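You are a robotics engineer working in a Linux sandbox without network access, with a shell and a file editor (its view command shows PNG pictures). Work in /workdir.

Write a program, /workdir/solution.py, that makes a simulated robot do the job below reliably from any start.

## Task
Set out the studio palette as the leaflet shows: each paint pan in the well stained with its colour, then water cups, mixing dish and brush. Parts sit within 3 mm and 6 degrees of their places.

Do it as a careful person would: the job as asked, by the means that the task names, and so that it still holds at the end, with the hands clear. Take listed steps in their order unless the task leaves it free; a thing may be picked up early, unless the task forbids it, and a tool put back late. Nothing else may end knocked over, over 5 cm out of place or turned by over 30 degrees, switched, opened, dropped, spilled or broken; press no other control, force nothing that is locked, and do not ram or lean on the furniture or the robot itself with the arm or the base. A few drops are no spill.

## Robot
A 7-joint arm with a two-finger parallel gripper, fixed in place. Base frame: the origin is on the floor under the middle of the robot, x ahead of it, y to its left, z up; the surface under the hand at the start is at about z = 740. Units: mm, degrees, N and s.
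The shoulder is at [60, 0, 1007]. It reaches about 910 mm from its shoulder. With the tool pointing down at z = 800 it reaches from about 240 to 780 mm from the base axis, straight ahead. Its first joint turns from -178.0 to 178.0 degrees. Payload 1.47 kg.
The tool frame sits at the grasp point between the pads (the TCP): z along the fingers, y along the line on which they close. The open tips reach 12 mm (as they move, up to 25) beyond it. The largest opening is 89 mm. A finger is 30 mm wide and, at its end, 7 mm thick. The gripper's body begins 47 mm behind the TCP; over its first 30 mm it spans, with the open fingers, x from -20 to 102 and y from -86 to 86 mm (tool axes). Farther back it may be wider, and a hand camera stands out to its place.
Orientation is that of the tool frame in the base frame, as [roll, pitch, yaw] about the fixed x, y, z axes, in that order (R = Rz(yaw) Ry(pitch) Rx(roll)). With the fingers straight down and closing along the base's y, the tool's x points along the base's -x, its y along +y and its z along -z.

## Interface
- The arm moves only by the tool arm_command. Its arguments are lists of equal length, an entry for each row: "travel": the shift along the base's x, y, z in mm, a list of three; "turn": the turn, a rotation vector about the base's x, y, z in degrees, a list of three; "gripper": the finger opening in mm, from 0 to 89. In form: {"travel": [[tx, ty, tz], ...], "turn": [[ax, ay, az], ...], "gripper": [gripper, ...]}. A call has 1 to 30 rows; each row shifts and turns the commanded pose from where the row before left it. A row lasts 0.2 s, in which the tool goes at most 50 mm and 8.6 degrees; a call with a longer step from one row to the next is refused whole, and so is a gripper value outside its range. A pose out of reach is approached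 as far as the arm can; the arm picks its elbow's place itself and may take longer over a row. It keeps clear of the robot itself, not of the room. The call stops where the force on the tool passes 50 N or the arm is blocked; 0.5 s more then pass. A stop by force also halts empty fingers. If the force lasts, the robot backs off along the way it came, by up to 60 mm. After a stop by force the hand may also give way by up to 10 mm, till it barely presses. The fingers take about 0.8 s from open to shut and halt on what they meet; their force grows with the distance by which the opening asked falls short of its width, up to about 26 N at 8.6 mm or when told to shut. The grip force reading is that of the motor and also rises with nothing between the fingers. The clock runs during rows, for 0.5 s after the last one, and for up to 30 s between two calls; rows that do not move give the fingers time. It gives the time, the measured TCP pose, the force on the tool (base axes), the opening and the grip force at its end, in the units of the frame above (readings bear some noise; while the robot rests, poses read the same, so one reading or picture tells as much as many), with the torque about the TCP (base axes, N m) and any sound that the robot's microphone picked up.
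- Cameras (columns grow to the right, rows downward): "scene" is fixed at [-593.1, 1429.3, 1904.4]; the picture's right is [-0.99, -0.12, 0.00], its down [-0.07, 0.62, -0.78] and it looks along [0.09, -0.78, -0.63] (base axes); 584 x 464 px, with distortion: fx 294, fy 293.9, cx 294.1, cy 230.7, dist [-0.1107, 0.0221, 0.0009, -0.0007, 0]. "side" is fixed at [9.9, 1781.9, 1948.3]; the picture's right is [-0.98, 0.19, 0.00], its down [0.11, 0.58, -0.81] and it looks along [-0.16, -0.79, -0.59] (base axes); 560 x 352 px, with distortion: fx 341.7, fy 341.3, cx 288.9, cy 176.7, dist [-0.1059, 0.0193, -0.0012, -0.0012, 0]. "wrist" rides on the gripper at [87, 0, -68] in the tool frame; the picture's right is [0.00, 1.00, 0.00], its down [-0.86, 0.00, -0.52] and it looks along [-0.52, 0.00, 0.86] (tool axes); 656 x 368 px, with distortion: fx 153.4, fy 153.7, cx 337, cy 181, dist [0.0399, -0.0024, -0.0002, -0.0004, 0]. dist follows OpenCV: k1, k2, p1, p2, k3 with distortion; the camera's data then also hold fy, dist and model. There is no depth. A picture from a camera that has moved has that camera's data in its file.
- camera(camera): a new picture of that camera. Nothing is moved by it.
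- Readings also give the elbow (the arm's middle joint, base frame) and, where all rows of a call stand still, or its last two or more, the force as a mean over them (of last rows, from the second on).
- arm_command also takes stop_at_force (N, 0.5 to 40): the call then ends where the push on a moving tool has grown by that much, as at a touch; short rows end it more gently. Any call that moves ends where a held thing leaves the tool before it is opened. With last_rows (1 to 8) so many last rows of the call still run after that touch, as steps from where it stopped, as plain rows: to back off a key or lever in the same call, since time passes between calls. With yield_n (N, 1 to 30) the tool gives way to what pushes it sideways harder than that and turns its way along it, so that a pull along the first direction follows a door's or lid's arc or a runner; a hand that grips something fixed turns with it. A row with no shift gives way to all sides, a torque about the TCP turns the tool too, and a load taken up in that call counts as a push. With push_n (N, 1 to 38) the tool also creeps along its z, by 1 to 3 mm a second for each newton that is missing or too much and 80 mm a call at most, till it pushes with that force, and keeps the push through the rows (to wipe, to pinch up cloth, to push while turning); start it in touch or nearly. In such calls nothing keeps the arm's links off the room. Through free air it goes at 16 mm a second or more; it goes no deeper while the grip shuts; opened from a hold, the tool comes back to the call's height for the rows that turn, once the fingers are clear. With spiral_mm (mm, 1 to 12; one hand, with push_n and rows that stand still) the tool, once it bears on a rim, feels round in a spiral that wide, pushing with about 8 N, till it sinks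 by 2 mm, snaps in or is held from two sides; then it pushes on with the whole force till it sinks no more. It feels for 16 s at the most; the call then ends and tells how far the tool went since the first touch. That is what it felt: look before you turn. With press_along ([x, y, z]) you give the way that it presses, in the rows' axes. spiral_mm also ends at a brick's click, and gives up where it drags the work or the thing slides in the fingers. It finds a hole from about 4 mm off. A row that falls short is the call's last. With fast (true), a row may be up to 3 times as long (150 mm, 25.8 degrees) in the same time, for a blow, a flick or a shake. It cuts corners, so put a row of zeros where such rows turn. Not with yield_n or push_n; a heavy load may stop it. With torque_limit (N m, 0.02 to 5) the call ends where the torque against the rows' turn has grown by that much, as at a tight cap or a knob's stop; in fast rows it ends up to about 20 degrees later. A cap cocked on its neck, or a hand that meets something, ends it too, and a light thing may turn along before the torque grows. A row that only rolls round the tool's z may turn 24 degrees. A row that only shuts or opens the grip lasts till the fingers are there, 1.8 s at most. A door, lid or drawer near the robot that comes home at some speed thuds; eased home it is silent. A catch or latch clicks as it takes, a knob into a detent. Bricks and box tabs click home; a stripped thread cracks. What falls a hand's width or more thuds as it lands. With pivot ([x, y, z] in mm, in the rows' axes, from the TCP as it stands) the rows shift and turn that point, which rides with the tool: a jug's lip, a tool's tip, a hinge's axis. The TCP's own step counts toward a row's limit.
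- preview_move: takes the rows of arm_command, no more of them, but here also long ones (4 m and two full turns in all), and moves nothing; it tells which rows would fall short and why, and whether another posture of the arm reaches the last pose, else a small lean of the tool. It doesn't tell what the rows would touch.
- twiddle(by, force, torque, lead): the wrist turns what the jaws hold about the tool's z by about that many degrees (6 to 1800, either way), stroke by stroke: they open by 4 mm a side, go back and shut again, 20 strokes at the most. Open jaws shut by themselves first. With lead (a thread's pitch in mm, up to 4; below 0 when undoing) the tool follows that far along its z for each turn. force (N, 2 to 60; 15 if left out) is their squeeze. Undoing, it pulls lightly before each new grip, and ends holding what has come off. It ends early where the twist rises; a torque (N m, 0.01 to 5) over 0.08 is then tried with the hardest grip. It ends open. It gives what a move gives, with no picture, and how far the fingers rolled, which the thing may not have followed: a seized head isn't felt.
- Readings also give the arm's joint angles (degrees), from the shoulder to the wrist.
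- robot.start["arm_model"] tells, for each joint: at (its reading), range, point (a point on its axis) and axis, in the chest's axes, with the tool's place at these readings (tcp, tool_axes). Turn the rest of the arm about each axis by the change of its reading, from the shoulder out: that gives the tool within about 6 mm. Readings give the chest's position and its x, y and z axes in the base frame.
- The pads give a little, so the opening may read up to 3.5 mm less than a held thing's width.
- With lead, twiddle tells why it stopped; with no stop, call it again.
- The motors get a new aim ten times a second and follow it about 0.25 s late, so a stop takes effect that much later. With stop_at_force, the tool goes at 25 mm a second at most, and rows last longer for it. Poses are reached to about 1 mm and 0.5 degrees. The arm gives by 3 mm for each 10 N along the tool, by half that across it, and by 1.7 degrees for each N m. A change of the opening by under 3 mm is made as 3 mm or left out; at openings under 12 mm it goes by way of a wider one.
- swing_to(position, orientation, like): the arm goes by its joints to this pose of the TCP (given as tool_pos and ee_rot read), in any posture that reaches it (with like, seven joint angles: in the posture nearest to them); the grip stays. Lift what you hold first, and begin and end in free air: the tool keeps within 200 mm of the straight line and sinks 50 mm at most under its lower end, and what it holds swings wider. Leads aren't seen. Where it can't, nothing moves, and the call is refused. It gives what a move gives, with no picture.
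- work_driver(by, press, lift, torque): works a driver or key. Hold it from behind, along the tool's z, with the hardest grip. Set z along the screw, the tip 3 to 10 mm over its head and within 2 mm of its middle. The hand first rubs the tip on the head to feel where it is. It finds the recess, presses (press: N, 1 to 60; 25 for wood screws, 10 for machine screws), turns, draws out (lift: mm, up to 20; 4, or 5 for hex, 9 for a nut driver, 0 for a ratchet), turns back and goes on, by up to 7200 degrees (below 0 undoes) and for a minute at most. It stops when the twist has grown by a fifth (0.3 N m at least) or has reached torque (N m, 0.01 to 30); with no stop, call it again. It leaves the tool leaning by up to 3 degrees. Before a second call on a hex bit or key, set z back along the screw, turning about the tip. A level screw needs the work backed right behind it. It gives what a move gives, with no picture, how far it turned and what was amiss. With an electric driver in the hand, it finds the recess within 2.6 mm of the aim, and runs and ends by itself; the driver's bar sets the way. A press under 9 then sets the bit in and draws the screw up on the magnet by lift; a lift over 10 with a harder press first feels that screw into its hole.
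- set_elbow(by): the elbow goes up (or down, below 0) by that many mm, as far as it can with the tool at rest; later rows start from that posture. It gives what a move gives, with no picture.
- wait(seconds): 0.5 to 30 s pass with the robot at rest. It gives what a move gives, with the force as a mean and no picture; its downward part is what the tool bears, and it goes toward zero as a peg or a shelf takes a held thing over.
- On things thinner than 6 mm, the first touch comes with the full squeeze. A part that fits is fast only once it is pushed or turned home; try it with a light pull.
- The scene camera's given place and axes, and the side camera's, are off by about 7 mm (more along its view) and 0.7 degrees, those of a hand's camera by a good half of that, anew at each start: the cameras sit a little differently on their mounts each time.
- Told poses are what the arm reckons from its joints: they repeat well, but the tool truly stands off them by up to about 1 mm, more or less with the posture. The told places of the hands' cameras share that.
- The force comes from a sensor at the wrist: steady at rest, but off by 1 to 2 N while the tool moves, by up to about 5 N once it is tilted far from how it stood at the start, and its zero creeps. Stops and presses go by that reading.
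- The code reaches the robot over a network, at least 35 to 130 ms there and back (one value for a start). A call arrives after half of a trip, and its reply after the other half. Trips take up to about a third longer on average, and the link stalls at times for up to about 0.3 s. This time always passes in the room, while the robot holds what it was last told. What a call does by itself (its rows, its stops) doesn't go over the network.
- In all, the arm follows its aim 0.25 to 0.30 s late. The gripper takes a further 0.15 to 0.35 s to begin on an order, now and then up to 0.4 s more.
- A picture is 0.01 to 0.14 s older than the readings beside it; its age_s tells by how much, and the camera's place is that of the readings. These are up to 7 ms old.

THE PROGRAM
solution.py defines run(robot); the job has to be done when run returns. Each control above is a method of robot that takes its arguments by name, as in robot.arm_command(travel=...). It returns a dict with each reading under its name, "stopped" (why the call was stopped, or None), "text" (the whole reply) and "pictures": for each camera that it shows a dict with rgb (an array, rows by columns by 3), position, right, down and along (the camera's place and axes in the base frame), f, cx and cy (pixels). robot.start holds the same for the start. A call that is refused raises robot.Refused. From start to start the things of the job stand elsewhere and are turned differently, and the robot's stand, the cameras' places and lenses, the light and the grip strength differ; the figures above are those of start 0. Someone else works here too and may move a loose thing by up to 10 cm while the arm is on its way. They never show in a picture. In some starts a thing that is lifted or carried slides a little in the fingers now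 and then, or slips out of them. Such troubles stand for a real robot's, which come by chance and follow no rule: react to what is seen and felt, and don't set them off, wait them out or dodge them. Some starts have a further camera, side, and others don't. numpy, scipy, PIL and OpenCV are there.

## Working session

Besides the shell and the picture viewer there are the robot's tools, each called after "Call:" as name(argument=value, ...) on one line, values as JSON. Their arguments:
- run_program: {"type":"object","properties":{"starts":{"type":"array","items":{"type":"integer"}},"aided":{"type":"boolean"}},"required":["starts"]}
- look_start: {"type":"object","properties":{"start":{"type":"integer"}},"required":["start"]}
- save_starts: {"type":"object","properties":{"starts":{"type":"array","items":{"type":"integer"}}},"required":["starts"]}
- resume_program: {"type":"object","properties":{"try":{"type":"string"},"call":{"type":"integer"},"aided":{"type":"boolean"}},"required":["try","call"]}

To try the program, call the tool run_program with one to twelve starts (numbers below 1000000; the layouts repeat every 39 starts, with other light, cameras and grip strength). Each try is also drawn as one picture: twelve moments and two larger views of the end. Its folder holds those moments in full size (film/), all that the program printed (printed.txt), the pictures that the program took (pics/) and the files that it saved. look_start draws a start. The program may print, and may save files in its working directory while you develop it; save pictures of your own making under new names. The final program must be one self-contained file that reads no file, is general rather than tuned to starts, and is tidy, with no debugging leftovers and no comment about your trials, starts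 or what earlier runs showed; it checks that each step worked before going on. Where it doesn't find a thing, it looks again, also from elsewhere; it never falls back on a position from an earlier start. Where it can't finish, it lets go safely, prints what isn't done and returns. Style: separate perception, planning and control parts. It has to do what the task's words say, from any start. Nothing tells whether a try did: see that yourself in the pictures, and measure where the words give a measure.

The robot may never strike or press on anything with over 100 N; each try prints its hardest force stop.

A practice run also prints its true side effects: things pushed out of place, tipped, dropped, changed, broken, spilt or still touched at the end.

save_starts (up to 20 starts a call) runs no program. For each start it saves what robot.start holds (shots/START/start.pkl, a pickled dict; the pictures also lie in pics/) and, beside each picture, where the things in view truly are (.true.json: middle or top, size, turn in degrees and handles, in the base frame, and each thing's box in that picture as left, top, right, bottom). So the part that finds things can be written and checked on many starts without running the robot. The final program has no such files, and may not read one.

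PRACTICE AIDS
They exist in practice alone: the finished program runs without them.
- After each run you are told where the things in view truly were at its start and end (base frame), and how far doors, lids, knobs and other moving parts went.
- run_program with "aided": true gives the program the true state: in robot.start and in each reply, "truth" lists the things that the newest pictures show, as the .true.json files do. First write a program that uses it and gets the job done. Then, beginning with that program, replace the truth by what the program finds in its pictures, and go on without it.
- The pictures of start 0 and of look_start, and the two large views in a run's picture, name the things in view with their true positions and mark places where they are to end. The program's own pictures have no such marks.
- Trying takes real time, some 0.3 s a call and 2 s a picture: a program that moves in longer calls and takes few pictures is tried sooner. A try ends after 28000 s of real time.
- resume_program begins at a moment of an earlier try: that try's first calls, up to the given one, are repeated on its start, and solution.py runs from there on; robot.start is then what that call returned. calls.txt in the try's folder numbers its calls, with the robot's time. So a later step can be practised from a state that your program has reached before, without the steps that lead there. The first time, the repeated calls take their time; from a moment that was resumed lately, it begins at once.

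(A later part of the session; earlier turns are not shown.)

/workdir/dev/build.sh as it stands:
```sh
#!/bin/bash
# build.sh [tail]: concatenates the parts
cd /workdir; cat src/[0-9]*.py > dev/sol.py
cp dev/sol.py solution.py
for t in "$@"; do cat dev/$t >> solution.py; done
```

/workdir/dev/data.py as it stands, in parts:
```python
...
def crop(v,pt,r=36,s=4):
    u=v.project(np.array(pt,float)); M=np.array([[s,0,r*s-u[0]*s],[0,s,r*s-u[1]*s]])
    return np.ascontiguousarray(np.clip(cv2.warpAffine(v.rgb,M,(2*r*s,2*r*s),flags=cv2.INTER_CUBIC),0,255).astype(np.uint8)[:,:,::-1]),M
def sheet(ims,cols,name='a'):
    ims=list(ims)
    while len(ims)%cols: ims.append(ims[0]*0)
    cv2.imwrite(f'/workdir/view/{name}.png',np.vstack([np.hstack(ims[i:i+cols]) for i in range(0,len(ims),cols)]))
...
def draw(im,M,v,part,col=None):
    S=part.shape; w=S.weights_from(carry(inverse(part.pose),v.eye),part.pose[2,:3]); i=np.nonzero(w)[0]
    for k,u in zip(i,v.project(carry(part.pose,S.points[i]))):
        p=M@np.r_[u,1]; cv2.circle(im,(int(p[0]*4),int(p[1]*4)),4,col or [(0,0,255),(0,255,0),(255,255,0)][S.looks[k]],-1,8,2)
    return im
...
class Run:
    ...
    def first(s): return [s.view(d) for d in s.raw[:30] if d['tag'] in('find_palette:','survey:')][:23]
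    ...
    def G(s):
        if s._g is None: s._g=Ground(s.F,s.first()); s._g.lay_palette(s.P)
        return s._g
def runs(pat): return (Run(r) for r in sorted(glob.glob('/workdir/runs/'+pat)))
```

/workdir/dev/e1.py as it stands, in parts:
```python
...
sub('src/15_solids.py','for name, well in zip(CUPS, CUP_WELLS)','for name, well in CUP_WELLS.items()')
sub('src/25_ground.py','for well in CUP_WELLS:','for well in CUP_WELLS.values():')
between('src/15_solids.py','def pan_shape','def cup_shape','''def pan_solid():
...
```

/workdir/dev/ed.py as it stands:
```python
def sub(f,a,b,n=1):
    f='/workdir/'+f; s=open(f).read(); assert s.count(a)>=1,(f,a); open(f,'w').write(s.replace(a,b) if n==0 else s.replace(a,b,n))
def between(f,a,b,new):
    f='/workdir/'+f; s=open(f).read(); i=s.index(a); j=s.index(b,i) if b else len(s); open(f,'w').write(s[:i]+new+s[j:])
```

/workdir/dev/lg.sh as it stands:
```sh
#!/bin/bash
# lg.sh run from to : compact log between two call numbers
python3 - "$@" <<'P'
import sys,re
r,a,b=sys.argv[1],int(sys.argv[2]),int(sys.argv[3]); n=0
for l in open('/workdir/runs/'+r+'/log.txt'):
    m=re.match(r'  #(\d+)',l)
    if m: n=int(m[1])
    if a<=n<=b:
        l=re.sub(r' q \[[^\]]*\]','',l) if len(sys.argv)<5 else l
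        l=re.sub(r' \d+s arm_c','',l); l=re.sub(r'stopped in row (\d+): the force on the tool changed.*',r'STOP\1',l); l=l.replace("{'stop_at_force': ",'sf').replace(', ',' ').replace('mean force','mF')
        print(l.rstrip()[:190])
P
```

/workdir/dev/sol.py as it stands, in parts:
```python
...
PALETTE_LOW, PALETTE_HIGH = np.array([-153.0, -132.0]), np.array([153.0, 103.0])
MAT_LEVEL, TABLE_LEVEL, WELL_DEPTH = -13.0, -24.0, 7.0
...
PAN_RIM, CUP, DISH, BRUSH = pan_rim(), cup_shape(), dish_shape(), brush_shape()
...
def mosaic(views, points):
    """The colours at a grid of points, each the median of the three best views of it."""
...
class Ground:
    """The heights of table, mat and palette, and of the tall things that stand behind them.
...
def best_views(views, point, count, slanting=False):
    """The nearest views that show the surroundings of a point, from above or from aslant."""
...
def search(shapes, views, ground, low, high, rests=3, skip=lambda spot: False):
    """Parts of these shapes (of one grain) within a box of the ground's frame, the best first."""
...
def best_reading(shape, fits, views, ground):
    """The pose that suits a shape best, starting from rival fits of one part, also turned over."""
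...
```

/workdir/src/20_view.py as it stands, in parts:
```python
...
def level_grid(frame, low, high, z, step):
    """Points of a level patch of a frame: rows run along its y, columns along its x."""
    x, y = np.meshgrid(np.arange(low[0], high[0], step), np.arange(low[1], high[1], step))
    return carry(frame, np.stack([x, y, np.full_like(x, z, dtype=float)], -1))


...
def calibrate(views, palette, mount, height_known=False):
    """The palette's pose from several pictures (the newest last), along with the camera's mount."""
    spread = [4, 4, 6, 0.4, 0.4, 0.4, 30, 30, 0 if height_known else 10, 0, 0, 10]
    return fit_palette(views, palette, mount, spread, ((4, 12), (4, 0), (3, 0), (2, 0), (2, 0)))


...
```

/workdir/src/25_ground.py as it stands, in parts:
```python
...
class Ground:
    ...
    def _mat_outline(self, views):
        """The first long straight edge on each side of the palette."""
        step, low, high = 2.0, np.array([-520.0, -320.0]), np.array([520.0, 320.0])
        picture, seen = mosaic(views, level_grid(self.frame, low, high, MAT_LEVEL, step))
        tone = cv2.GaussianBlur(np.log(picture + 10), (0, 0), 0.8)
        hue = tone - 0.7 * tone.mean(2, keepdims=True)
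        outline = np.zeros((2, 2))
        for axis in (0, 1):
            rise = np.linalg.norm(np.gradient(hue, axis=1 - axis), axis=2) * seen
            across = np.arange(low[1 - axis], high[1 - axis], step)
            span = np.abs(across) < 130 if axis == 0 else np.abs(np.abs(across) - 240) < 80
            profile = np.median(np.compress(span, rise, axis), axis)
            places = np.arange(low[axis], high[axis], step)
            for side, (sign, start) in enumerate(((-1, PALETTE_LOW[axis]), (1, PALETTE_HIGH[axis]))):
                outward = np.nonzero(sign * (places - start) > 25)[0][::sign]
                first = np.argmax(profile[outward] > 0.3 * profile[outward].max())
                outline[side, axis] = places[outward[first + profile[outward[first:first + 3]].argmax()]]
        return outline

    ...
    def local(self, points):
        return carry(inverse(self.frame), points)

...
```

```bash
cd /workdir && grep -A1 Mem /tmp/mon.txt | sed -n '1,120p' | awk 'NR%18==1||NR%18==2' | cut -c1-150; dev/lg.sh 014_start2 143 200 q | cut -c1-200
```

```text
Mem:            3984         347        3335          13         523        3637
14920  1.2 python3.13;13388  0.3 process_api; 4252  0.0 sh;
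Mem:            3984         698        3134          13         372        3286
183968 9.3 python3.13;145688 9.9 python3.13;102904 6.8 python3.13;
Mem:            3984        2352        1383          13         471        1631
361840 21.1 python3.13;361744 20.6 python3.13;361716 18.2 python3.13;
Mem:            3984        2766         987          13         454        1217
361976 21.6 python3.13;361844 20.0 python3.13;361804 21.4 python3.13;
Mem:            3984        2726         972          13         511        1258
359200 14.0 python3.13;358644 13.9 python3.13;358388 14.1 python3.13;
Mem:            3984        2715         958          13         539        1269
359208 10.8 python3.13;358648 10.7 python3.13;358404 12.0 python3.13;
Mem:            3984        2706         990          13         517        1278
359224 8.8 python3.13;358408 9.9 python3.13;358368 8.9 python3.13;
  #144 6  [611.4 121.5 808.9] [179.9 29.8 -35.6] F [0.5 0.1 0.3] w 47.3 0.1 q [32 57 -45 71 50 96 19]
  #145 shot 40 pick:blue
>>> take [<pan [394.6 15.2 -10.9] tilt 90 yaw 12 s0.48> [-25.6 0.0 14.8] 38.00] #145 340s
  #146 1  [602.5 127.8 789.5] [179.9 29.7 -35.5] F [0.9 0.1 0.5] w 47.3 0.0 q [34 58 -46 75 52 93 17]
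  #147 5 sf4} [597.7 131.6 778.2] [179.9 29.8 -35.5] F [0.9 0.1 0.1] w 47.3 0.0 q [35 58 -46 77 52 92 17]
  #148 1  [597.8 131.5 778.4] [179.9 29.8 -35.5] F [0.8 0.3 0.7] w 38.1 27.7 q [35 58 -46 77 52 92 17] mF: [0.63 0.15 0.41]
  #149 3  [597.6 131.8 799.1] [179.9 29.7 -35.5] F [0.4 0.3 -0.2] w 38.1 28.1 q [35 56 -46 76 51 93 18]
<<< take None [-0.9 0.0 29.1]
<< pick <plan 4.5 w38 tz[0.87 0.0 -0.5] stage lean 50>
>> set_down [blue [449.0 264.2 780.2]] #149 345s
  #151 16  [449.6 264.6 791.7] [180.0 -50.2 34.3] F [-0.5 0.0 -0.4] w 38.1 27.4 q [103 27 -62 144 162 28 -140]
  #152 1  [449.3 264.3 831.3] [-179.8 -50.0 34.2] F [0.1 -0.1 -0.7] w 38.1 28.2 q [114 20 -74 144 158 21 -140]
  #153 2  [450.1 264.4 886.2] [-179.9 -50.1 34.2] F [-0.1 -0.1 -0.7] w 38.1 27.9 q [138 16 -98 142 149 12 -134]
  #154 swing_to REFUSED it found no way there; nothing moved
  #155 1  [449.9 264.5 886.1] [-179.9 -50.0 34.2] F [-0.2 0.0 -0.9] w 38.1 27.8 q [138 16 -98 142 149 12 -134] mF: [-0.09 -0.06 -0.71]
  #156 1  [449.9 264.5 886.1] [-179.9 -50.0 34.2] F [-0.3 -0.2 -0.5] w 38.1 28.0 q [138 16 -98 142 149 12 -134]
  #157 swing_to REFUSED it found no way there; nothing moved
  #158 1  [449.9 264.5 886.1] [-179.9 -50.0 34.2] F [-0.2 -0.1 -0.7] w 38.1 27.9 q [138 16 -98 142 149 12 -134] mF: [-0.05 -0.07 -0.74]
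  #159 1  [449.9 264.5 886.1] [-179.9 -50.0 34.2] F [-0.1 0.1 -0.6] w 38.1 27.7 q [138 16 -98 142 149 12 -134]
  #160 swing_to REFUSED it found no way there; nothing moved
!! set_down TROUBLE the place is out of reach
>> free_the_hand [blue] #160 361s
>>> set_down [blue [449.8 264.8 780.6]] #160 361s
  #162 3  [449.6 264.7 792.6] [-179.8 -50.1 34.1] F [-0.2 -0.2 -0.2] w 38.1 27.5 q [108 32 -66 144 159 30 -132]
  #163 1  [449.3 264.8 831.3] [-179.8 -50.1 34.2] F [0.0 0.1 -0.2] w 38.1 28.0 q [117 24 -76 144 155 23 -134]
  #164 2  [449.7 264.8 886.5] [-179.8 -50.0 34.1] F [0.0 0.2 -1.1] w 38.1 28.0 q [139 15 -99 142 151 11 -136]
  #165 swing_to REFUSED it found no way there; nothing moved
  #166 1  [449.6 264.7 886.5] [-179.9 -50.0 34.2] F [-0.1 0.1 -0.7] w 38.1 28.0 q [139 15 -99 142 151 11 -136] mF: [0.02 -0.15 -0.78]
  #167 1  [449.6 264.8 886.5] [-179.8 -50.0 34.2] F [0.1 -0.1 -0.8] w 38.1 28.1 q [139 15 -99 142 151 11 -136] mF: [0.01 -0.11 -0.8]
  #168 swing_to REFUSED it found no way there; nothing moved
  #169 1  [449.6 264.8 886.5] [-179.8 -50.0 34.2] F [0.0 -0.2 -0.9] w 38.1 28.7 q [139 15 -99 142 151 11 -136] mF: [0.01 -0.14 -0.79]
  #170 1  [449.6 264.8 886.5] [-179.8 -50.0 34.2] F [0.1 -0.3 -0.7] w 38.1 28.1 q [139 15 -99 142 151 11 -136] mF: [0.03 -0.21 -0.76]
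  #171 swing_to REFUSED it found no way there; nothing moved
!!! set_down TROUBLE the place is out of reach
>>> set_down [blue [451.3 265.8 783.2]] #171 371s
  #172 1  [449.6 264.7 886.5] [-179.8 -50.0 34.2] F [0.0 -0.1 -0.7] w 38.1 28.0 q [139 15 -99 142 151 11 -136] mF: [0.04 -0.18 -0.74]
  #173 1  [449.6 264.8 886.5] [-179.8 -50.0 34.2] F [0.1 -0.4 -0.9] w 38.1 27.7 q [139 15 -99 142 151 11 -136] mF: [0.0 -0.13 -0.76]
  #174 swing_to REFUSED it found no way there; nothing moved
  #175 1  [449.6 264.8 886.5] [-179.8 -50.0 34.2] F [0.0 -0.1 -1.0] w 38.1 28.0 q [139 15 -99 142 151 11 -136] mF: [0.04 -0.16 -0.78]
  #176 1  [449.6 264.8 886.5] [-179.8 -50.0 34.2] F [0.0 -0.2 -1.1] w 38.1 28.1 q [139 15 -99 142 151 11 -136] mF: [0.04 -0.19 -0.77]
  #177 swing_to REFUSED it found no way there; nothing moved
  #178 1  [449.6 264.8 886.5] [-179.8 -50.0 34.2] F [0.1 -0.3 -1.0] w 38.1 27.8 q [139 15 -99 142 151 11 -136] mF: [0.04 -0.2 -0.76]
  #179 1  [449.6 264.8 886.5] [-179.8 -50.0 34.2] F [0.1 -0.3 -1.0] w 38.1 27.9 q [139 15 -99 142 151 11 -136] mF: [0.0 -0.22 -0.77]
  #180 swing_to REFUSED it found no way there; nothing moved
!!! set_down TROUBLE the place is out of reach
>>> set_down [blue [512.5 245.8 780.6]] #180 377s
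  #181 1  [449.6 264.8 886.5] [-179.8 -50.0 34.2] F [-0.1 -0.3 -1.0] w 38.1 28.5 q [139 15 -99 142 151 11 -136] mF: [0.0 -0.22 -0.79]
  #182 1  [449.6 264.8 886.5] [-179.8 -50.0 34.2] F [0.1 0.1 -0.8] w 38.1 28.0 q [139 15 -99 142 151 11 -136] mF: [-0.02 -0.22 -0.81]
  #183 swing_to REFUSED it found no way there; nothing moved
  #184 1  [449.6 264.8 886.5] [-179.8 -50.0 34.2] F [-0.2 -0.2 -0.8] w 38.1 28.1 q [139 15 -99 142 151 11 -136] mF: [-0.03 -0.27 -0.77]
  #185 1  [449.6 264.8 886.5] [-179.8 -50.0 34.2] F [-0.1 -0.3 -0.9] w 38.1 27.2 q [139 15 -99 142 151 11 -136] mF: [-0.03 -0.26 -0.8]
  #186 swing_to REFUSED it found no way there; nothing moved
  #187 1  [449.6 264.8 886.5] [-179.8 -50.0 34.2] F [-0.2 -0.1 -0.7] w 38.1 27.9 q [139 15 -99 142 151 11 -136] mF: [0.0 -0.24 -0.76]
  #188 1  [449.6 264.8 886.5] [-179.8 -50.0 34.2] F [0.0 -0.2 -0.8] w 38.1 27.6 q [139 15 -99 142 151 11 -136] mF: [0.01 -0.23 -0.76]
  #189 swing_to REFUSED it found no way there; nothing moved
!!! set_down TROUBLE the place is out of reach
  #190 30 sf3} [449.4 265.1 799.5] [-179.9 -50.1 34.2] F [0.0 -0.4 -0.4] w 38.1 28.3 q [109 30 -67 144 159 28 -134]
  #191 21 sf3} [450.8 264.9 779.8] [-179.9 -50.1 34.2] F [0.3 -0.3 0.8] w 38.1 28.0 q [106 34 -63 144 161 32 -132] STOP9
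  #192 1  [449.4 265.1 779.8] [-179.9 -50.1 34.2] F [-0.1 -0.2 -0.4] w 46.9 0.0 q [106 34 -63 144 161 32 -132] mF: [0.06 -0.37 -0.01]
  #193 3  [449.4 265.2 791.8] [-179.9 -50.1 34.2] F [-0.2 -0.4 -0.5] w 46.9 0.1 q [108 32 -66 144 160 30 -133]
  #194 1  [449.5 264.7 814.0] [-179.9 -50.1 34.2] F [-0.2 -0.4 0.1] w 46.9 0.1 q [112 27 -71 144 158 26 -134]
<< free_the_hand None
>> seek [blue <pan [215.5 30.8 -5.0] tilt 0 yaw 79 s0.00> 128] #194 395s
  #195 1  [449.8 265.5 821.7] [-179.9 -50.1 34.2] F [-0.4 -0.3 -0.6] w 88.4 0.0 q [114 26 -73 144 157 24 -134]
  #196 2  [449.1 264.9 876.4] [-179.9 -50.0 34.2] F [-0.2 -0.1 -0.5] w 88.4 0.1 q [134 15 -94 142 153 13 -138]
  #197 399s swing 0  [381.1 335.9 870.2] [-179.9 -0.1 97.4] F [-0.1 0.4 -0.3] w 88.4 0.0 q [46 6 0 126 0 47 -51]
  #199 3  [467.7 264.3 815.1] [-179.9 -0.2 84.0] F [0.0 0.8 -0.1] w 88.4 0.1 q [38 16 -5 124 2 40 -53]
  #200 shot 41 seek:blue
```

View /workdir/runs/014_start16/film.png

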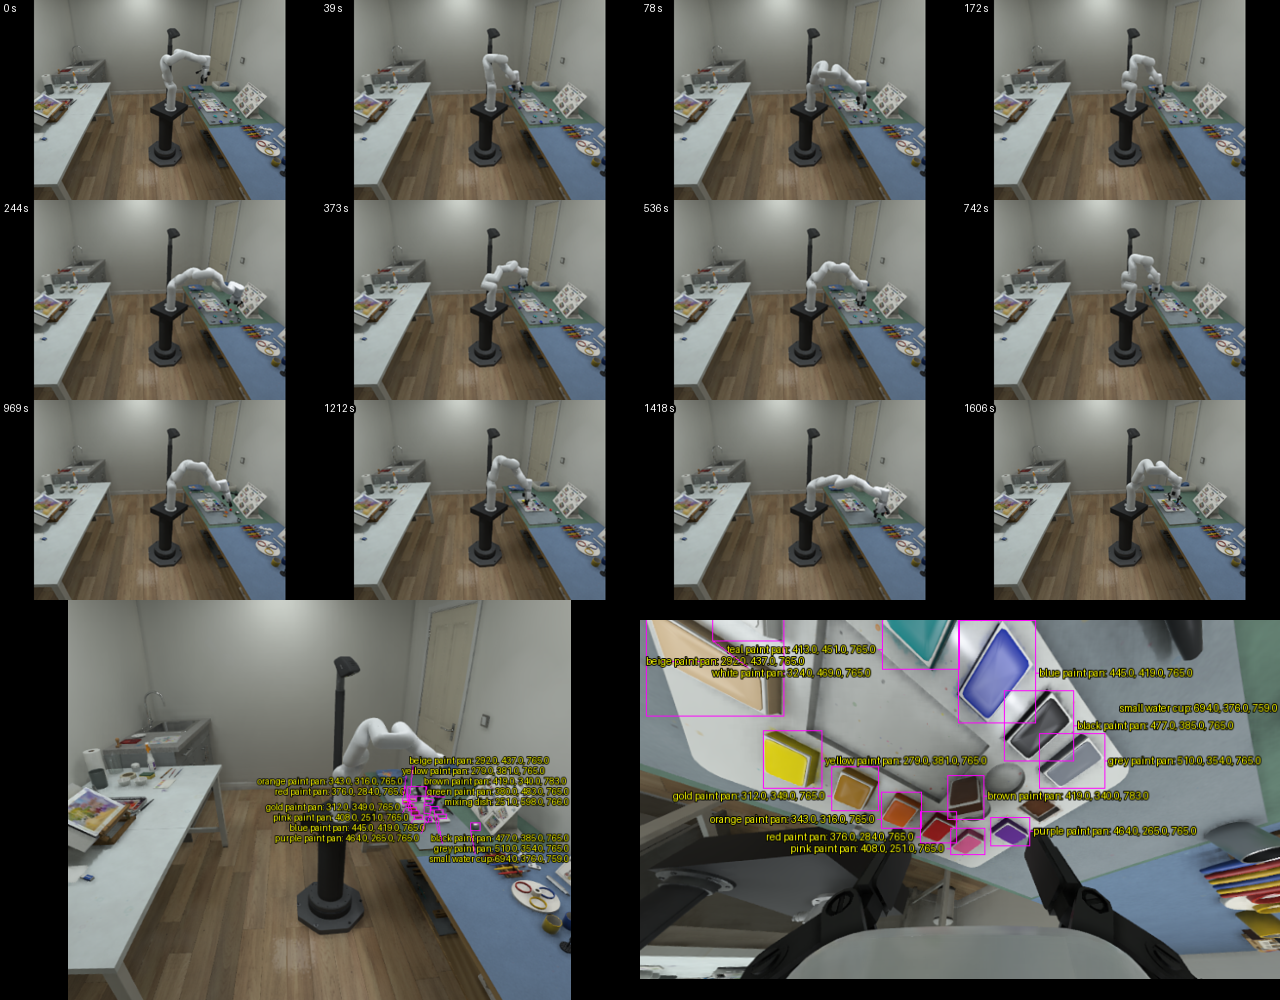

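```bash
cd /workdir && dev/lg.sh 014_start16 0 330 | grep -v "^  #\|off " | cut -c1-170 | head -90
```

```text
> find_palette [] #0 0s
< find_palette [V V V V V V V V] (None array([399.3 371.  763.9]) array([-0.35 -1.39 -2.04  0.36  0.34  0.09]))
> survey [[V V V V V V V V]] #27 54s
<< recognise <dish [-264.7 55.1 2.0] tilt 0 yaw 184 s0.56>
<< recognise <brush [1.0 142.8 2.1] tilt 90 yaw -89 s0.55>
>> seek [first cup <cup [205.2 211.4 -4.0] tilt 91 yaw -18 s0.38> 16] #77 244s
<<< confirmed <cup [205.7 211.2 -3.9] tilt 92 yaw -44 s0.49> best <cup [205.7 211.2 -3.9] tilt 92 yaw -44 s0.49>
<< seek [<cup [205.7 211.2 -3.9] tilt 92 yaw -44 s0.49> [V V V]]
>> seek [second cup <cup [-421.2 8.5 -8.3] tilt 85 yaw 186 s0.27> 16] #86 274s
<<< confirmed None best <cup [-421.3 8.6 -1.4] tilt 112 yaw 2 s0.31>
<<< recognise None
<< seek [None [V V V]]
>> seek [second cup <cup [-24.4 89.8 22.2] tilt 30 yaw 41 s0.20> 16] #95 285s
<<< confirmed None best <cup [-22.8 91.2 22.8] tilt 156 yaw 223 s0.14>
<<< recognise None
<< seek [None [V V V]]
>> seek [second cup <cup [-374.5 15.4 -0.3] tilt 29 yaw 49 s0.19> 16] #104 296s
<<< confirmed None best <cup [-375.2 14.4 3.1] tilt 21 yaw 47 s0.07>
<<< recognise None
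<< seek [None [V V V]]
>> seek [second cup <cup [-187.4 -71.5 6.4] tilt 40 yaw 49 s0.18> 16] #113 309s
<<< confirmed None best <cup [-188.5 -71.6 8.8] tilt 39 yaw 51 s0.05>
<<< recognise None
<< seek [None [V V V]]
>> seek [second cup <cup [119.8 133.6 7.4] tilt 14 yaw 45 s0.15> 16] #122 318s
<<< confirmed None best <cup [122.5 134.8 11.4] tilt 17 yaw 44 s0.07>
<<< recognise None
<< seek [None [V V V]]
< survey None
=   mixing dish <dish [-264.7 55.1 2.0] tilt 0 yaw 184 s0.56>
=   brush <brush [1.0 142.8 2.1] tilt 90 yaw -89 s0.55>
=   grey <pan [57.9 156.0 -13.2] tilt 143 yaw -92 s0.24>
=   black <pan [-232.6 -66.6 -4.2] tilt 2 yaw 155 s0.61>
=   teal <pan [250.5 -74.5 -3.5] tilt 1 yaw 137 s0.56>
=   white <pan [270.1 111.7 -4.4] tilt 1 yaw 195 s0.65>
=   beige <pan [-305.2 -48.7 -5.0] tilt 0 yaw 104 s0.43>
=   purple <pan [63.9 -177.0 -3.7] tilt 1 yaw 220 s0.63>
=   brown <pan [-182.6 -165.0 -4.1] tilt 1 yaw 62 s0.65>
=   yellow <pan [-398.3 11.9 -11.0] tilt 90 yaw 180 s0.56>
=   gold <pan [250.2 40.4 -5.0] tilt 0 yaw 136 s0.53>
=   orange <pan [186.7 84.5 -5.0] tilt 0 yaw 95 s0.59>
=   red <pan [140.0 162.8 -3.6] tilt 0 yaw 59 s0.64>
=   pink <pan [-380.1 -161.4 -8.2] tilt 26 yaw 89 s0.52>
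=   first cup <cup [205.7 211.2 -3.9] tilt 92 yaw -44 s0.49>
> set_out [grey] #131 328s
>> seek [grey <pan [57.9 156.0 -13.2] tilt 143 yaw -92 s0.24> 128] #131 328s
<<< confirmed None best <pan [57.5 153.1 -13.5] tilt 47 yaw 88 s0.15>
<<< recognise None
<<< recognise <pan [72.6 83.4 -2.0] tilt 172 yaw -1 s0.20>
<<< confirmed None best <pan [73.1 83.8 -4.0] tilt 172 yaw -1 s0.18>
<< seek [None [V V V]]
>> survey [] #158 372s
<<< recognise <dish [-265.7 55.7 2.8] tilt 0 yaw 184 s0.59>
<<< recognise <brush [0.5 142.8 2.3] tilt 90 yaw 88 s0.56>
>>> seek [first cup <cup [205.0 211.3 -5.2] tilt 92 yaw -39 s0.36> 16] #203 477s
<<<< confirmed <cup [205.3 211.0 -3.7] tilt 92 yaw -27 s0.48> best <cup [205.3 211.0 -3.7] tilt 92 yaw -27 s0.48>
<<< seek [<cup [205.3 211.0 -3.7] tilt 92 yaw -27 s0.48> [V V V]]
>>> seek [second cup <cup [-48.6 88.8 18.9] tilt 94 yaw 175 s0.25> 16] #213 507s
<<<< confirmed None best <cup [-48.1 85.6 16.2] tilt 101 yaw 180 s0.21>
<<<< recognise None
<<< seek [None [V V V]]
>>> seek [second cup <cup [61.6 21.8 17.5] tilt 91 yaw 126 s0.22> 16] #222 517s
<<<< confirmed None best <cup [61.6 23.7 16.6] tilt 79 yaw -111 s0.15>
<<<< recognise None
<<< seek [None [V V V]]
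>>> seek [second cup <cup [-95.5 92.0 16.0] tilt 83 yaw -98 s0.22> 16] #231 526s
<<<< confirmed None best <cup [-96.3 92.4 12.4] tilt 84 yaw -86 s0.12>
<<<< recognise None
<<< seek [None [V V V]]
>>> seek [second cup <cup [155.1 78.8 18.0] tilt 96 yaw 84 s0.22> 16] #240 534s
<<<< confirmed None best <cup [150.7 79.3 19.0] tilt 90 yaw -6 s0.11>
<<<< recognise <cup [140.9 61.3 19.8] tilt 84 yaw 198 s0.32>
<<<< confirmed None best <cup [142.7 63.1 19.0] tilt 90 yaw -89 s0.15>
<<< seek [None [V V V V V V]]
>>> seek [second cup <cup [-423.6 16.9 -7.3] tilt 100 yaw 181 s0.22> 16] #258 552s
<<<< confirmed None best <cup [-426.2 15.6 -6.5] tilt 112 yaw 184 s0.26>
<<<< recognise None
<<< seek [None [V V V]]
<< survey None
=   mixing dish <dish [-265.7 55.7 2.8] tilt 0 yaw 184 s0.59>
=   brush <brush [0.5 142.8 2.3] tilt 90 yaw 88 s0.56>
=   black <pan [-232.5 -66.6 -3.7] tilt 0 yaw 155 s0.53>
=   teal <pan [250.3 -74.5 -3.2] tilt 3 yaw 136 s0.51>
=   white <pan [269.9 111.6 -5.0] tilt 0 yaw 195 s0.65>
=   beige <pan [-305.3 -48.2 -5.0] tilt 0 yaw 103 s0.37>
=   purple <pan [64.0 -178.0 -5.0] tilt 0 yaw 219 s0.56>
=   brown <pan [-182.6 -164.8 -5.0] tilt 0 yaw 62 s0.51>
=   yellow <pan [-398.1 13.7 -11.0] tilt 90 yaw 179 s0.63>
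=   gold <pan [249.9 40.3 -5.0] tilt 0 yaw 136 s0.52>
=   orange <pan [186.9 84.4 -5.0] tilt 0 yaw 95 s0.53>
```

```bash
cd /workdir && dev/lg.sh 014_start16 530 730 | grep -v "^  #\|off \|^=" | cut -c1-170 | head -50; grep "^=   brown" runs/014_start16/log.txt
```

```text
>>> take [<pan [-182.1 -164.1 -3.4] tilt 1 yaw 63 s0.66> [0.0 0.0 25.6] 38.00] #532 1064s
<<< take None [0.2 0.0 25.3]
<< pick <plan 1.0 w38 tz[0.0 0.0 -1.0] home>
>> put_home [brown <plan 1.0 w38 tz[0.0 0.0 -1.0] home>] #536 1069s
!! put_home TROUBLE the arm was stopped on its way
>> free_the_hand [brown] #538 1074s
<< free_the_hand None
>> seek [brown <pan [119.6 15.5 1.0] tilt 0 yaw 90 s0.00> 128] #541 1077s
<<< confirmed None best <pan [120.9 16.2 1.0] tilt 0 yaw 90 s0.25>
<<< recognise None
<<< recognise <pan [56.7 -7.8 19.0] tilt 90 yaw -102 s0.42>
<<< confirmed None best <pan [56.5 -7.6 19.0] tilt 90 yaw -102 s0.35>
<< seek [None [V V V]]
>> survey [] #565 1125s
<<< recognise <dish [-264.4 61.1 2.0] tilt 0 yaw 184 s0.63>
<<< recognise <brush [1.0 148.3 2.2] tilt 90 yaw 88 s0.57>
>>> seek [first cup <cup [354.6 141.9 4.6] tilt 2 yaw 45 s0.39> 16] #610 1245s
<<<< confirmed <cup [355.2 141.9 4.0] tilt 0 yaw 45 s0.48> best <cup [355.2 141.9 4.0] tilt 0 yaw 45 s0.48>
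<<< seek [<cup [355.2 141.9 4.0] tilt 0 yaw 45 s0.48> [V V]]
>>> seek [second cup <cup [205.4 216.8 -4.3] tilt 92 yaw -129 s0.36> 16] #616 1278s
<<<< confirmed <cup [206.2 216.8 -3.6] tilt 93 yaw -131 s0.50> best <cup [206.2 216.8 -3.6] tilt 93 yaw -131 s0.50>
<<< seek [<cup [206.2 216.8 -3.6] tilt 93 yaw -131 s0.50> [V V V]]
<< survey None
>> seek [brown <pan [56.8 -2.2 19.0] tilt 90 yaw -103 s0.43> 128] #625 1291s
<<< confirmed None best <pan [56.6 -2.2 19.9] tilt 89 yaw -102 s0.36>
<<< recognise <pan [56.6 -2.2 19.9] tilt 89 yaw -102 s0.36>
<<< confirmed None best <pan [57.1 -2.1 19.0] tilt 90 yaw -102 s0.38>
<<< recognise <pan [57.1 -2.1 19.0] tilt 90 yaw -102 s0.38>
<<< confirmed None best <pan [57.3 -1.9 19.0] tilt 90 yaw -102 s0.37>
<< seek [None [V V V]]
>> survey [] #662 1369s
<<< recognise <dish [-264.8 60.7 2.0] tilt 0 yaw 184 s0.63>
<<< recognise <brush [0.4 149.0 0.9] tilt 90 yaw 91 s0.49>
>>> seek [first cup <cup [354.5 142.0 4.4] tilt 2 yaw 45 s0.32> 16] #707 1480s
<<<< confirmed <cup [355.4 141.8 4.0] tilt 0 yaw 45 s0.48> best <cup [355.4 141.8 4.0] tilt 0 yaw 45 s0.48>
<<< seek [<cup [355.4 141.8 4.0] tilt 0 yaw 45 s0.48> [V V]]
>>> seek [second cup <cup [206.2 215.6 -5.8] tilt 96 yaw -90 s0.30> 16] #713 1519s
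<<<< confirmed <cup [205.8 216.3 -4.0] tilt 92 yaw -43 s0.49> best <cup [205.8 216.3 -4.0] tilt 92 yaw -43 s0.49>
<<< seek [<cup [205.8 216.3 -4.0] tilt 92 yaw -43 s0.49> [V V V]]
<< survey None
>> seek [brown <pan [56.0 -2.1 19.0] tilt 90 yaw -105 s0.40> 128] #722 1542s
=   brown <pan [-182.6, -165.0, -4.1] tilt 1 yaw 62 s0.65>
=   brown <pan [-182.6, -164.8, -5.0] tilt 0 yaw 62 s0.51>
=   brown <pan [-182.5, -164.3, -3.6] tilt 1 yaw 62 s0.65>
=   brown <pan [56.8, -2.2, 19.0] tilt 90 yaw -103 s0.43>
=   brown <pan [56.0, -2.1, 19.0] tilt 90 yaw -105 s0.40>
=   brown <pan [37.2, -2.1, 19.0] tilt 90 yaw -127 s0.41>
=   brown <pan [37.1, -2.2, 19.9] tilt 89 yaw -126 s0.42>
```

```bash
cd /workdir/dev && export OMP_NUM_THREADS=1 && cat t26.py | head -20; cat > t34.py <<'E'
from data import *
import sys
ims=[]
for R in runs('01[34]*'):
    V=R.first(); P=calibrate(V[:8],R.F,R.mount,True)[0]; G=Ground(P,V); print(R.name,G.mat_low,G.mat_high)
    if R.name in sys.argv:
        im=mosaic(V,level_grid(P,(-520,-320),(520,320),MAT_LEVEL,1.25))[0].astype(np.uint8)[:,:,::-1].copy()
        a,b=[tuple(((x+(520,320))/1.25).astype(int).tolist()) for x in (G.mat_low,G.mat_high)]
        cv2.rectangle(im,a,b,(0,0,255),1); ims.append(im[::-1].copy())
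sheet(ims,1)
E
python3 t34.py 014_start16 014_start2
```

```text
from data import *
import sys
r=sys.argv[1]; V=shots(r)[:23]; C=cal(r); G=Ground(C.get('frame',C['P']),V); print(G.mat_low,G.mat_high)
pts=level_grid(G.frame,(-520,-300),(520,400),TABLE_LEVEL,1.)
im=np.clip(mosaic(V,pts)[0],0,255).astype(np.uint8)[...,::-1].copy()
t=G.height(pts,G.tall)-G.frame[2,3]; f=G.height(pts)-G.frame[2,3]
im[cv2.Canny((t>-20).astype(np.uint8)*255,50,100)>0]=(0,0,255); im[cv2.Canny(((f+30)*5).astype(np.uint8),20,40)>0]=(0,255,0)
cv2.imwrite('/workdir/view/a.png',im[::-1])
013_start0 [-370. -180.] [370. 170.]
013_start1 [-370. -180.] [370. 170.]
013_start15 [-370. -180.] [370. 170.]
013_start4 [-370. -180.] [370. 170.]
014_start16 [-370. -180.] [256. 170.]
014_start2 [-370. -180.] [370. 168.]
014_start22 [-370. -180.] [370. 170.]
014_start3 [-370. -180.] [368. 170.]
014_start37 [-370. -180.] [370. 170.]
014_start6 [-370. -180.] [370. 170.]
014_start8 [-370. -180.] [368. 170.]
014_start9 [-368. -180.] [370. 170.]
```

View /workdir/view/a.png

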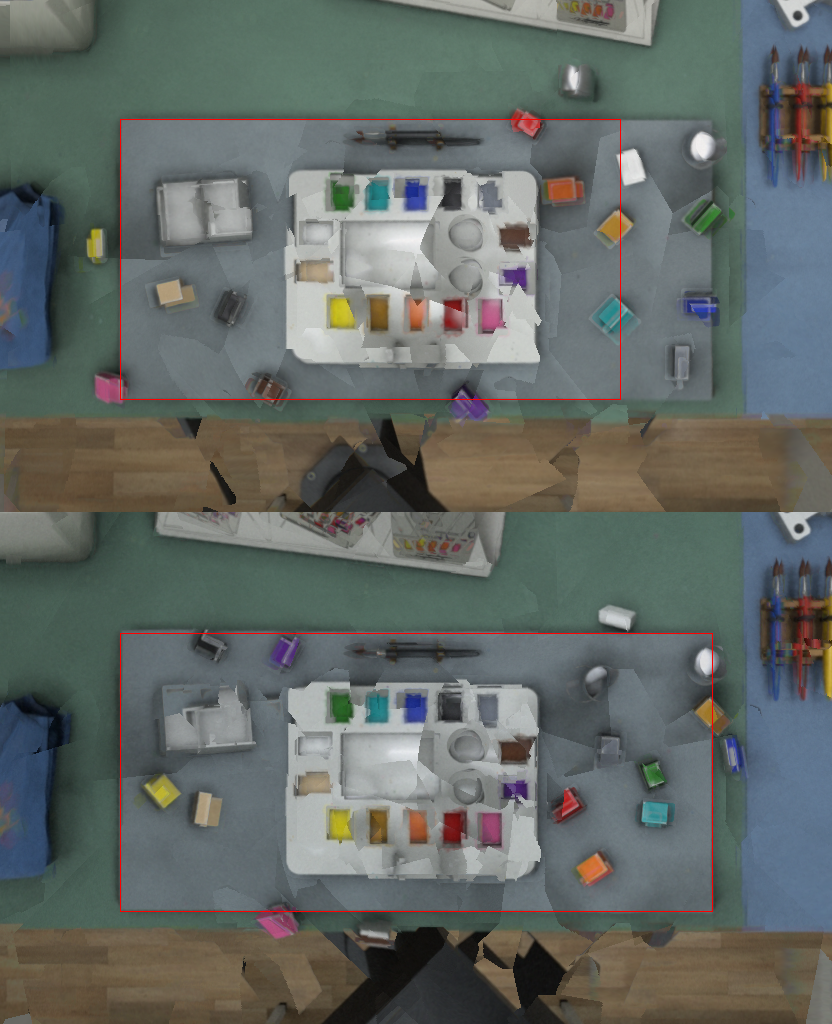

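```bash
cd /workdir/dev && export OMP_NUM_THREADS=1 && cat > e3.py <<'E'
from ed import *
f='src/25_ground.py'
sub(f,"rise = np.linalg.norm(np.gradient(hue, axis=1 - axis), axis=2) * seen","rise = np.gradient(hue, axis=1 - axis) * seen[..., None]")
sub(f,"profile = np.median(np.compress(span, rise, axis), axis)","profile = np.linalg.norm(np.median(np.compress(span, rise, axis), axis), axis=1)")
sub(f,"            places = np.arange(low[axis], high[axis], step)\n","            places = np.arange(low[axis], high[axis], step)\n            self.dbg=getattr(self,'dbg',[])+[(places,profile)]\n")
E
python3 e3.py; ./build.sh log.py trace.py; cat > t34.py <<'E'
from data import *
import sys
for R in runs('01[0-4]*'):
    V=R.first(); P=calibrate(V[:8],R.F,R.mount,True)[0]; G=Ground(P,V); out=[]
    for (pl,pr),ax in zip(G.dbg,(0,1)):
        for sg,st,e in ((-1,PALETTE_LOW[ax],G.mat_low[ax]),(1,PALETTE_HIGH[ax],G.mat_high[ax])):
            o=sg*(pl-st)>25; inner=o&(sg*(pl-e)<-8)
            out.append('%.3f/%.3f/%.3f'%(pr[inner].max() if inner.any() else 0,pr[pl==e][0],pr[o].max()))
    print(R.name,G.mat_low,G.mat_high,*out)
    if R.name=='014_start2':
        f=search([DISH],V,G,G.mat_low-16,G.mat_high+(16,40)); print([(G.local(p.centre).round(),round(p.score,2),round(p.tilt)) for p in f[:5]])
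        b=best_reading(DISH,f[:3],V,G); print(b.score)
        W=best_views(V,f[0].centre,4); sheet([draw(*crop(v,f[0].centre,80,2),v,b) for v in W],4)
E
python3 t34.py
```

```text
Traceback (most recent call last):
  File "/workdir/dev/t34.py", line 3, in <module>
    for R in runs('01[0-4]*'):
             ~~~~^^^^^^^^^^^^
  File "/workdir/dev/data.py", line 65, in <genexpr>
    def runs(pat): return (Run(r) for r in sorted(glob.glob('/workdir/runs/'+pat)))
                           ~~~^^^
  File "/workdir/dev/data.py", line 51, in __init__
    s.dir=name if '/' in name else '/workdir/runs/'+name; s.name=s.dir.split('/')[-1]; s.cal=cal(s.dir); s.raw=[]
                                                                                             ~~~^^^^^^^
  File "/workdir/dev/data.py", line 15, in cal
    def cal(run): return pickle.load(open(run+'/cal.pkl','rb'))
                                     ~~~~^^^^^^^^^^^^^^^^^^^^^
FileNotFoundError: [Errno 2] No such file or directory: '/workdir/runs/010_start0/cal.pkl'
```

View /workdir/view/a.png

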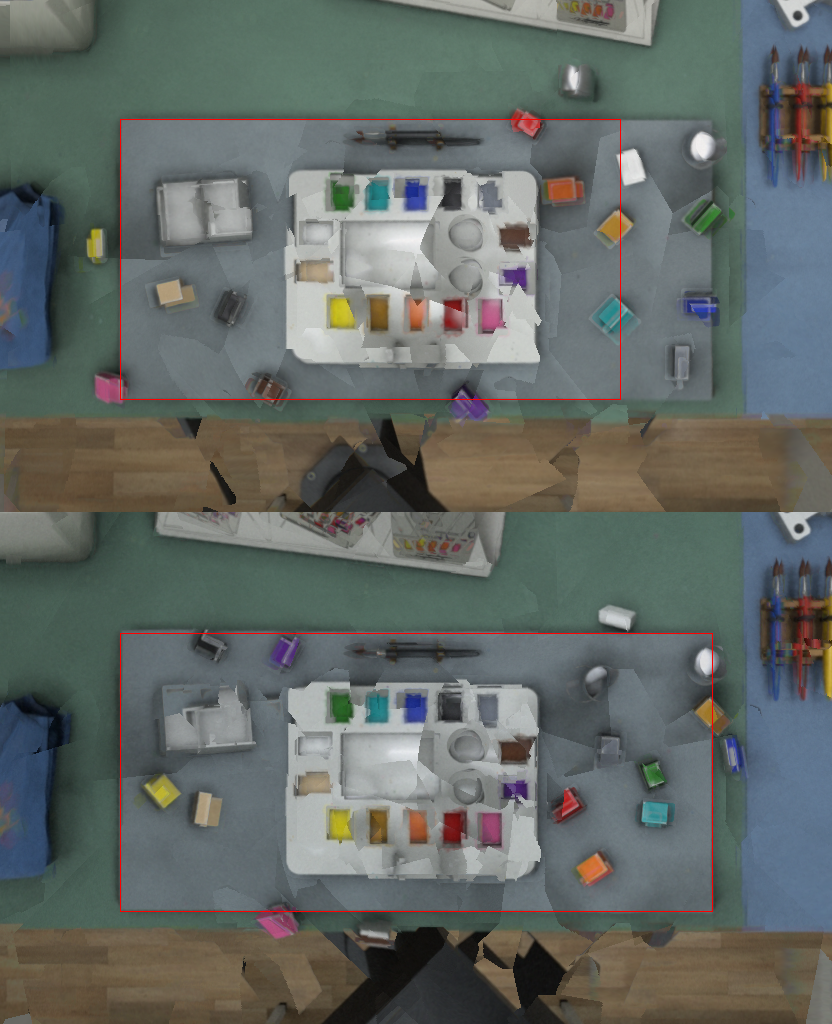

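```bash
cd /workdir/dev && export OMP_NUM_THREADS=1 && sed -i "s/runs('01\[0-4\]\*')/runs('01[34]*')/" t34.py && python3 t34.py
```

```text
013_start0 [-370. -180.] [370. 170.] 0.008/0.078/0.078 0.006/0.070/0.070 0.002/0.062/0.062 0.003/0.067/0.067
013_start1 [-370. -180.] [370. 170.] 0.006/0.075/0.075 0.009/0.072/0.072 0.001/0.060/0.060 0.002/0.071/0.071
013_start15 [-370. -180.] [370. 170.] 0.008/0.084/0.084 0.009/0.080/0.080 0.001/0.076/0.076 0.004/0.069/0.069
013_start4 [-370. -180.] [370. 170.] 0.004/0.106/0.106 0.005/0.088/0.088 0.001/0.062/0.069 0.002/0.077/0.077
014_start16 [-370. -180.] [368. 170.] 0.007/0.094/0.094 0.005/0.059/0.059 0.001/0.058/0.072 0.002/0.071/0.071
014_start2 [-370. -180.] [370. 168.] 0.009/0.077/0.080 0.007/0.068/0.068 0.002/0.049/0.070 0.004/0.057/0.057
[(array([-266.,   55.,    1.]), 0.49, 0), (array([-218.,   58.,    7.]), 0.16, 2), (array([-245.,   23.,    1.]), 0.16, 2), (array([  1., 199.,  -3.]), 0.16, 7), (array([-26., 199.,  -3.]), 0.16, 6)]
0.27061651489336086
014_start22 [-370. -180.] [370. 170.] 0.007/0.085/0.085 0.004/0.085/0.085 0.001/0.067/0.067 0.001/0.076/0.076
014_start3 [-370. -180.] [368. 170.] 0.004/0.085/0.085 0.005/0.079/0.079 0.001/0.067/0.067 0.002/0.079/0.079
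014_start37 [-370. -180.] [370. 170.] 0.002/0.092/0.092 0.006/0.080/0.080 0.002/0.068/0.068 0.001/0.069/0.069
014_start6 [-370. -180.] [370. 170.] 0.004/0.090/0.090 0.005/0.100/0.100 0.000/0.073/0.073 0.003/0.072/0.072
014_start8 [-370. -180.] [368. 170.] 0.007/0.086/0.086 0.006/0.091/0.091 0.002/0.063/0.074 0.002/0.051/0.051
014_start9 [-368. -180.] [370. 170.] 0.010/0.089/0.089 0.007/0.079/0.079 0.001/0.068/0.068 0.002/0.072/0.072
```

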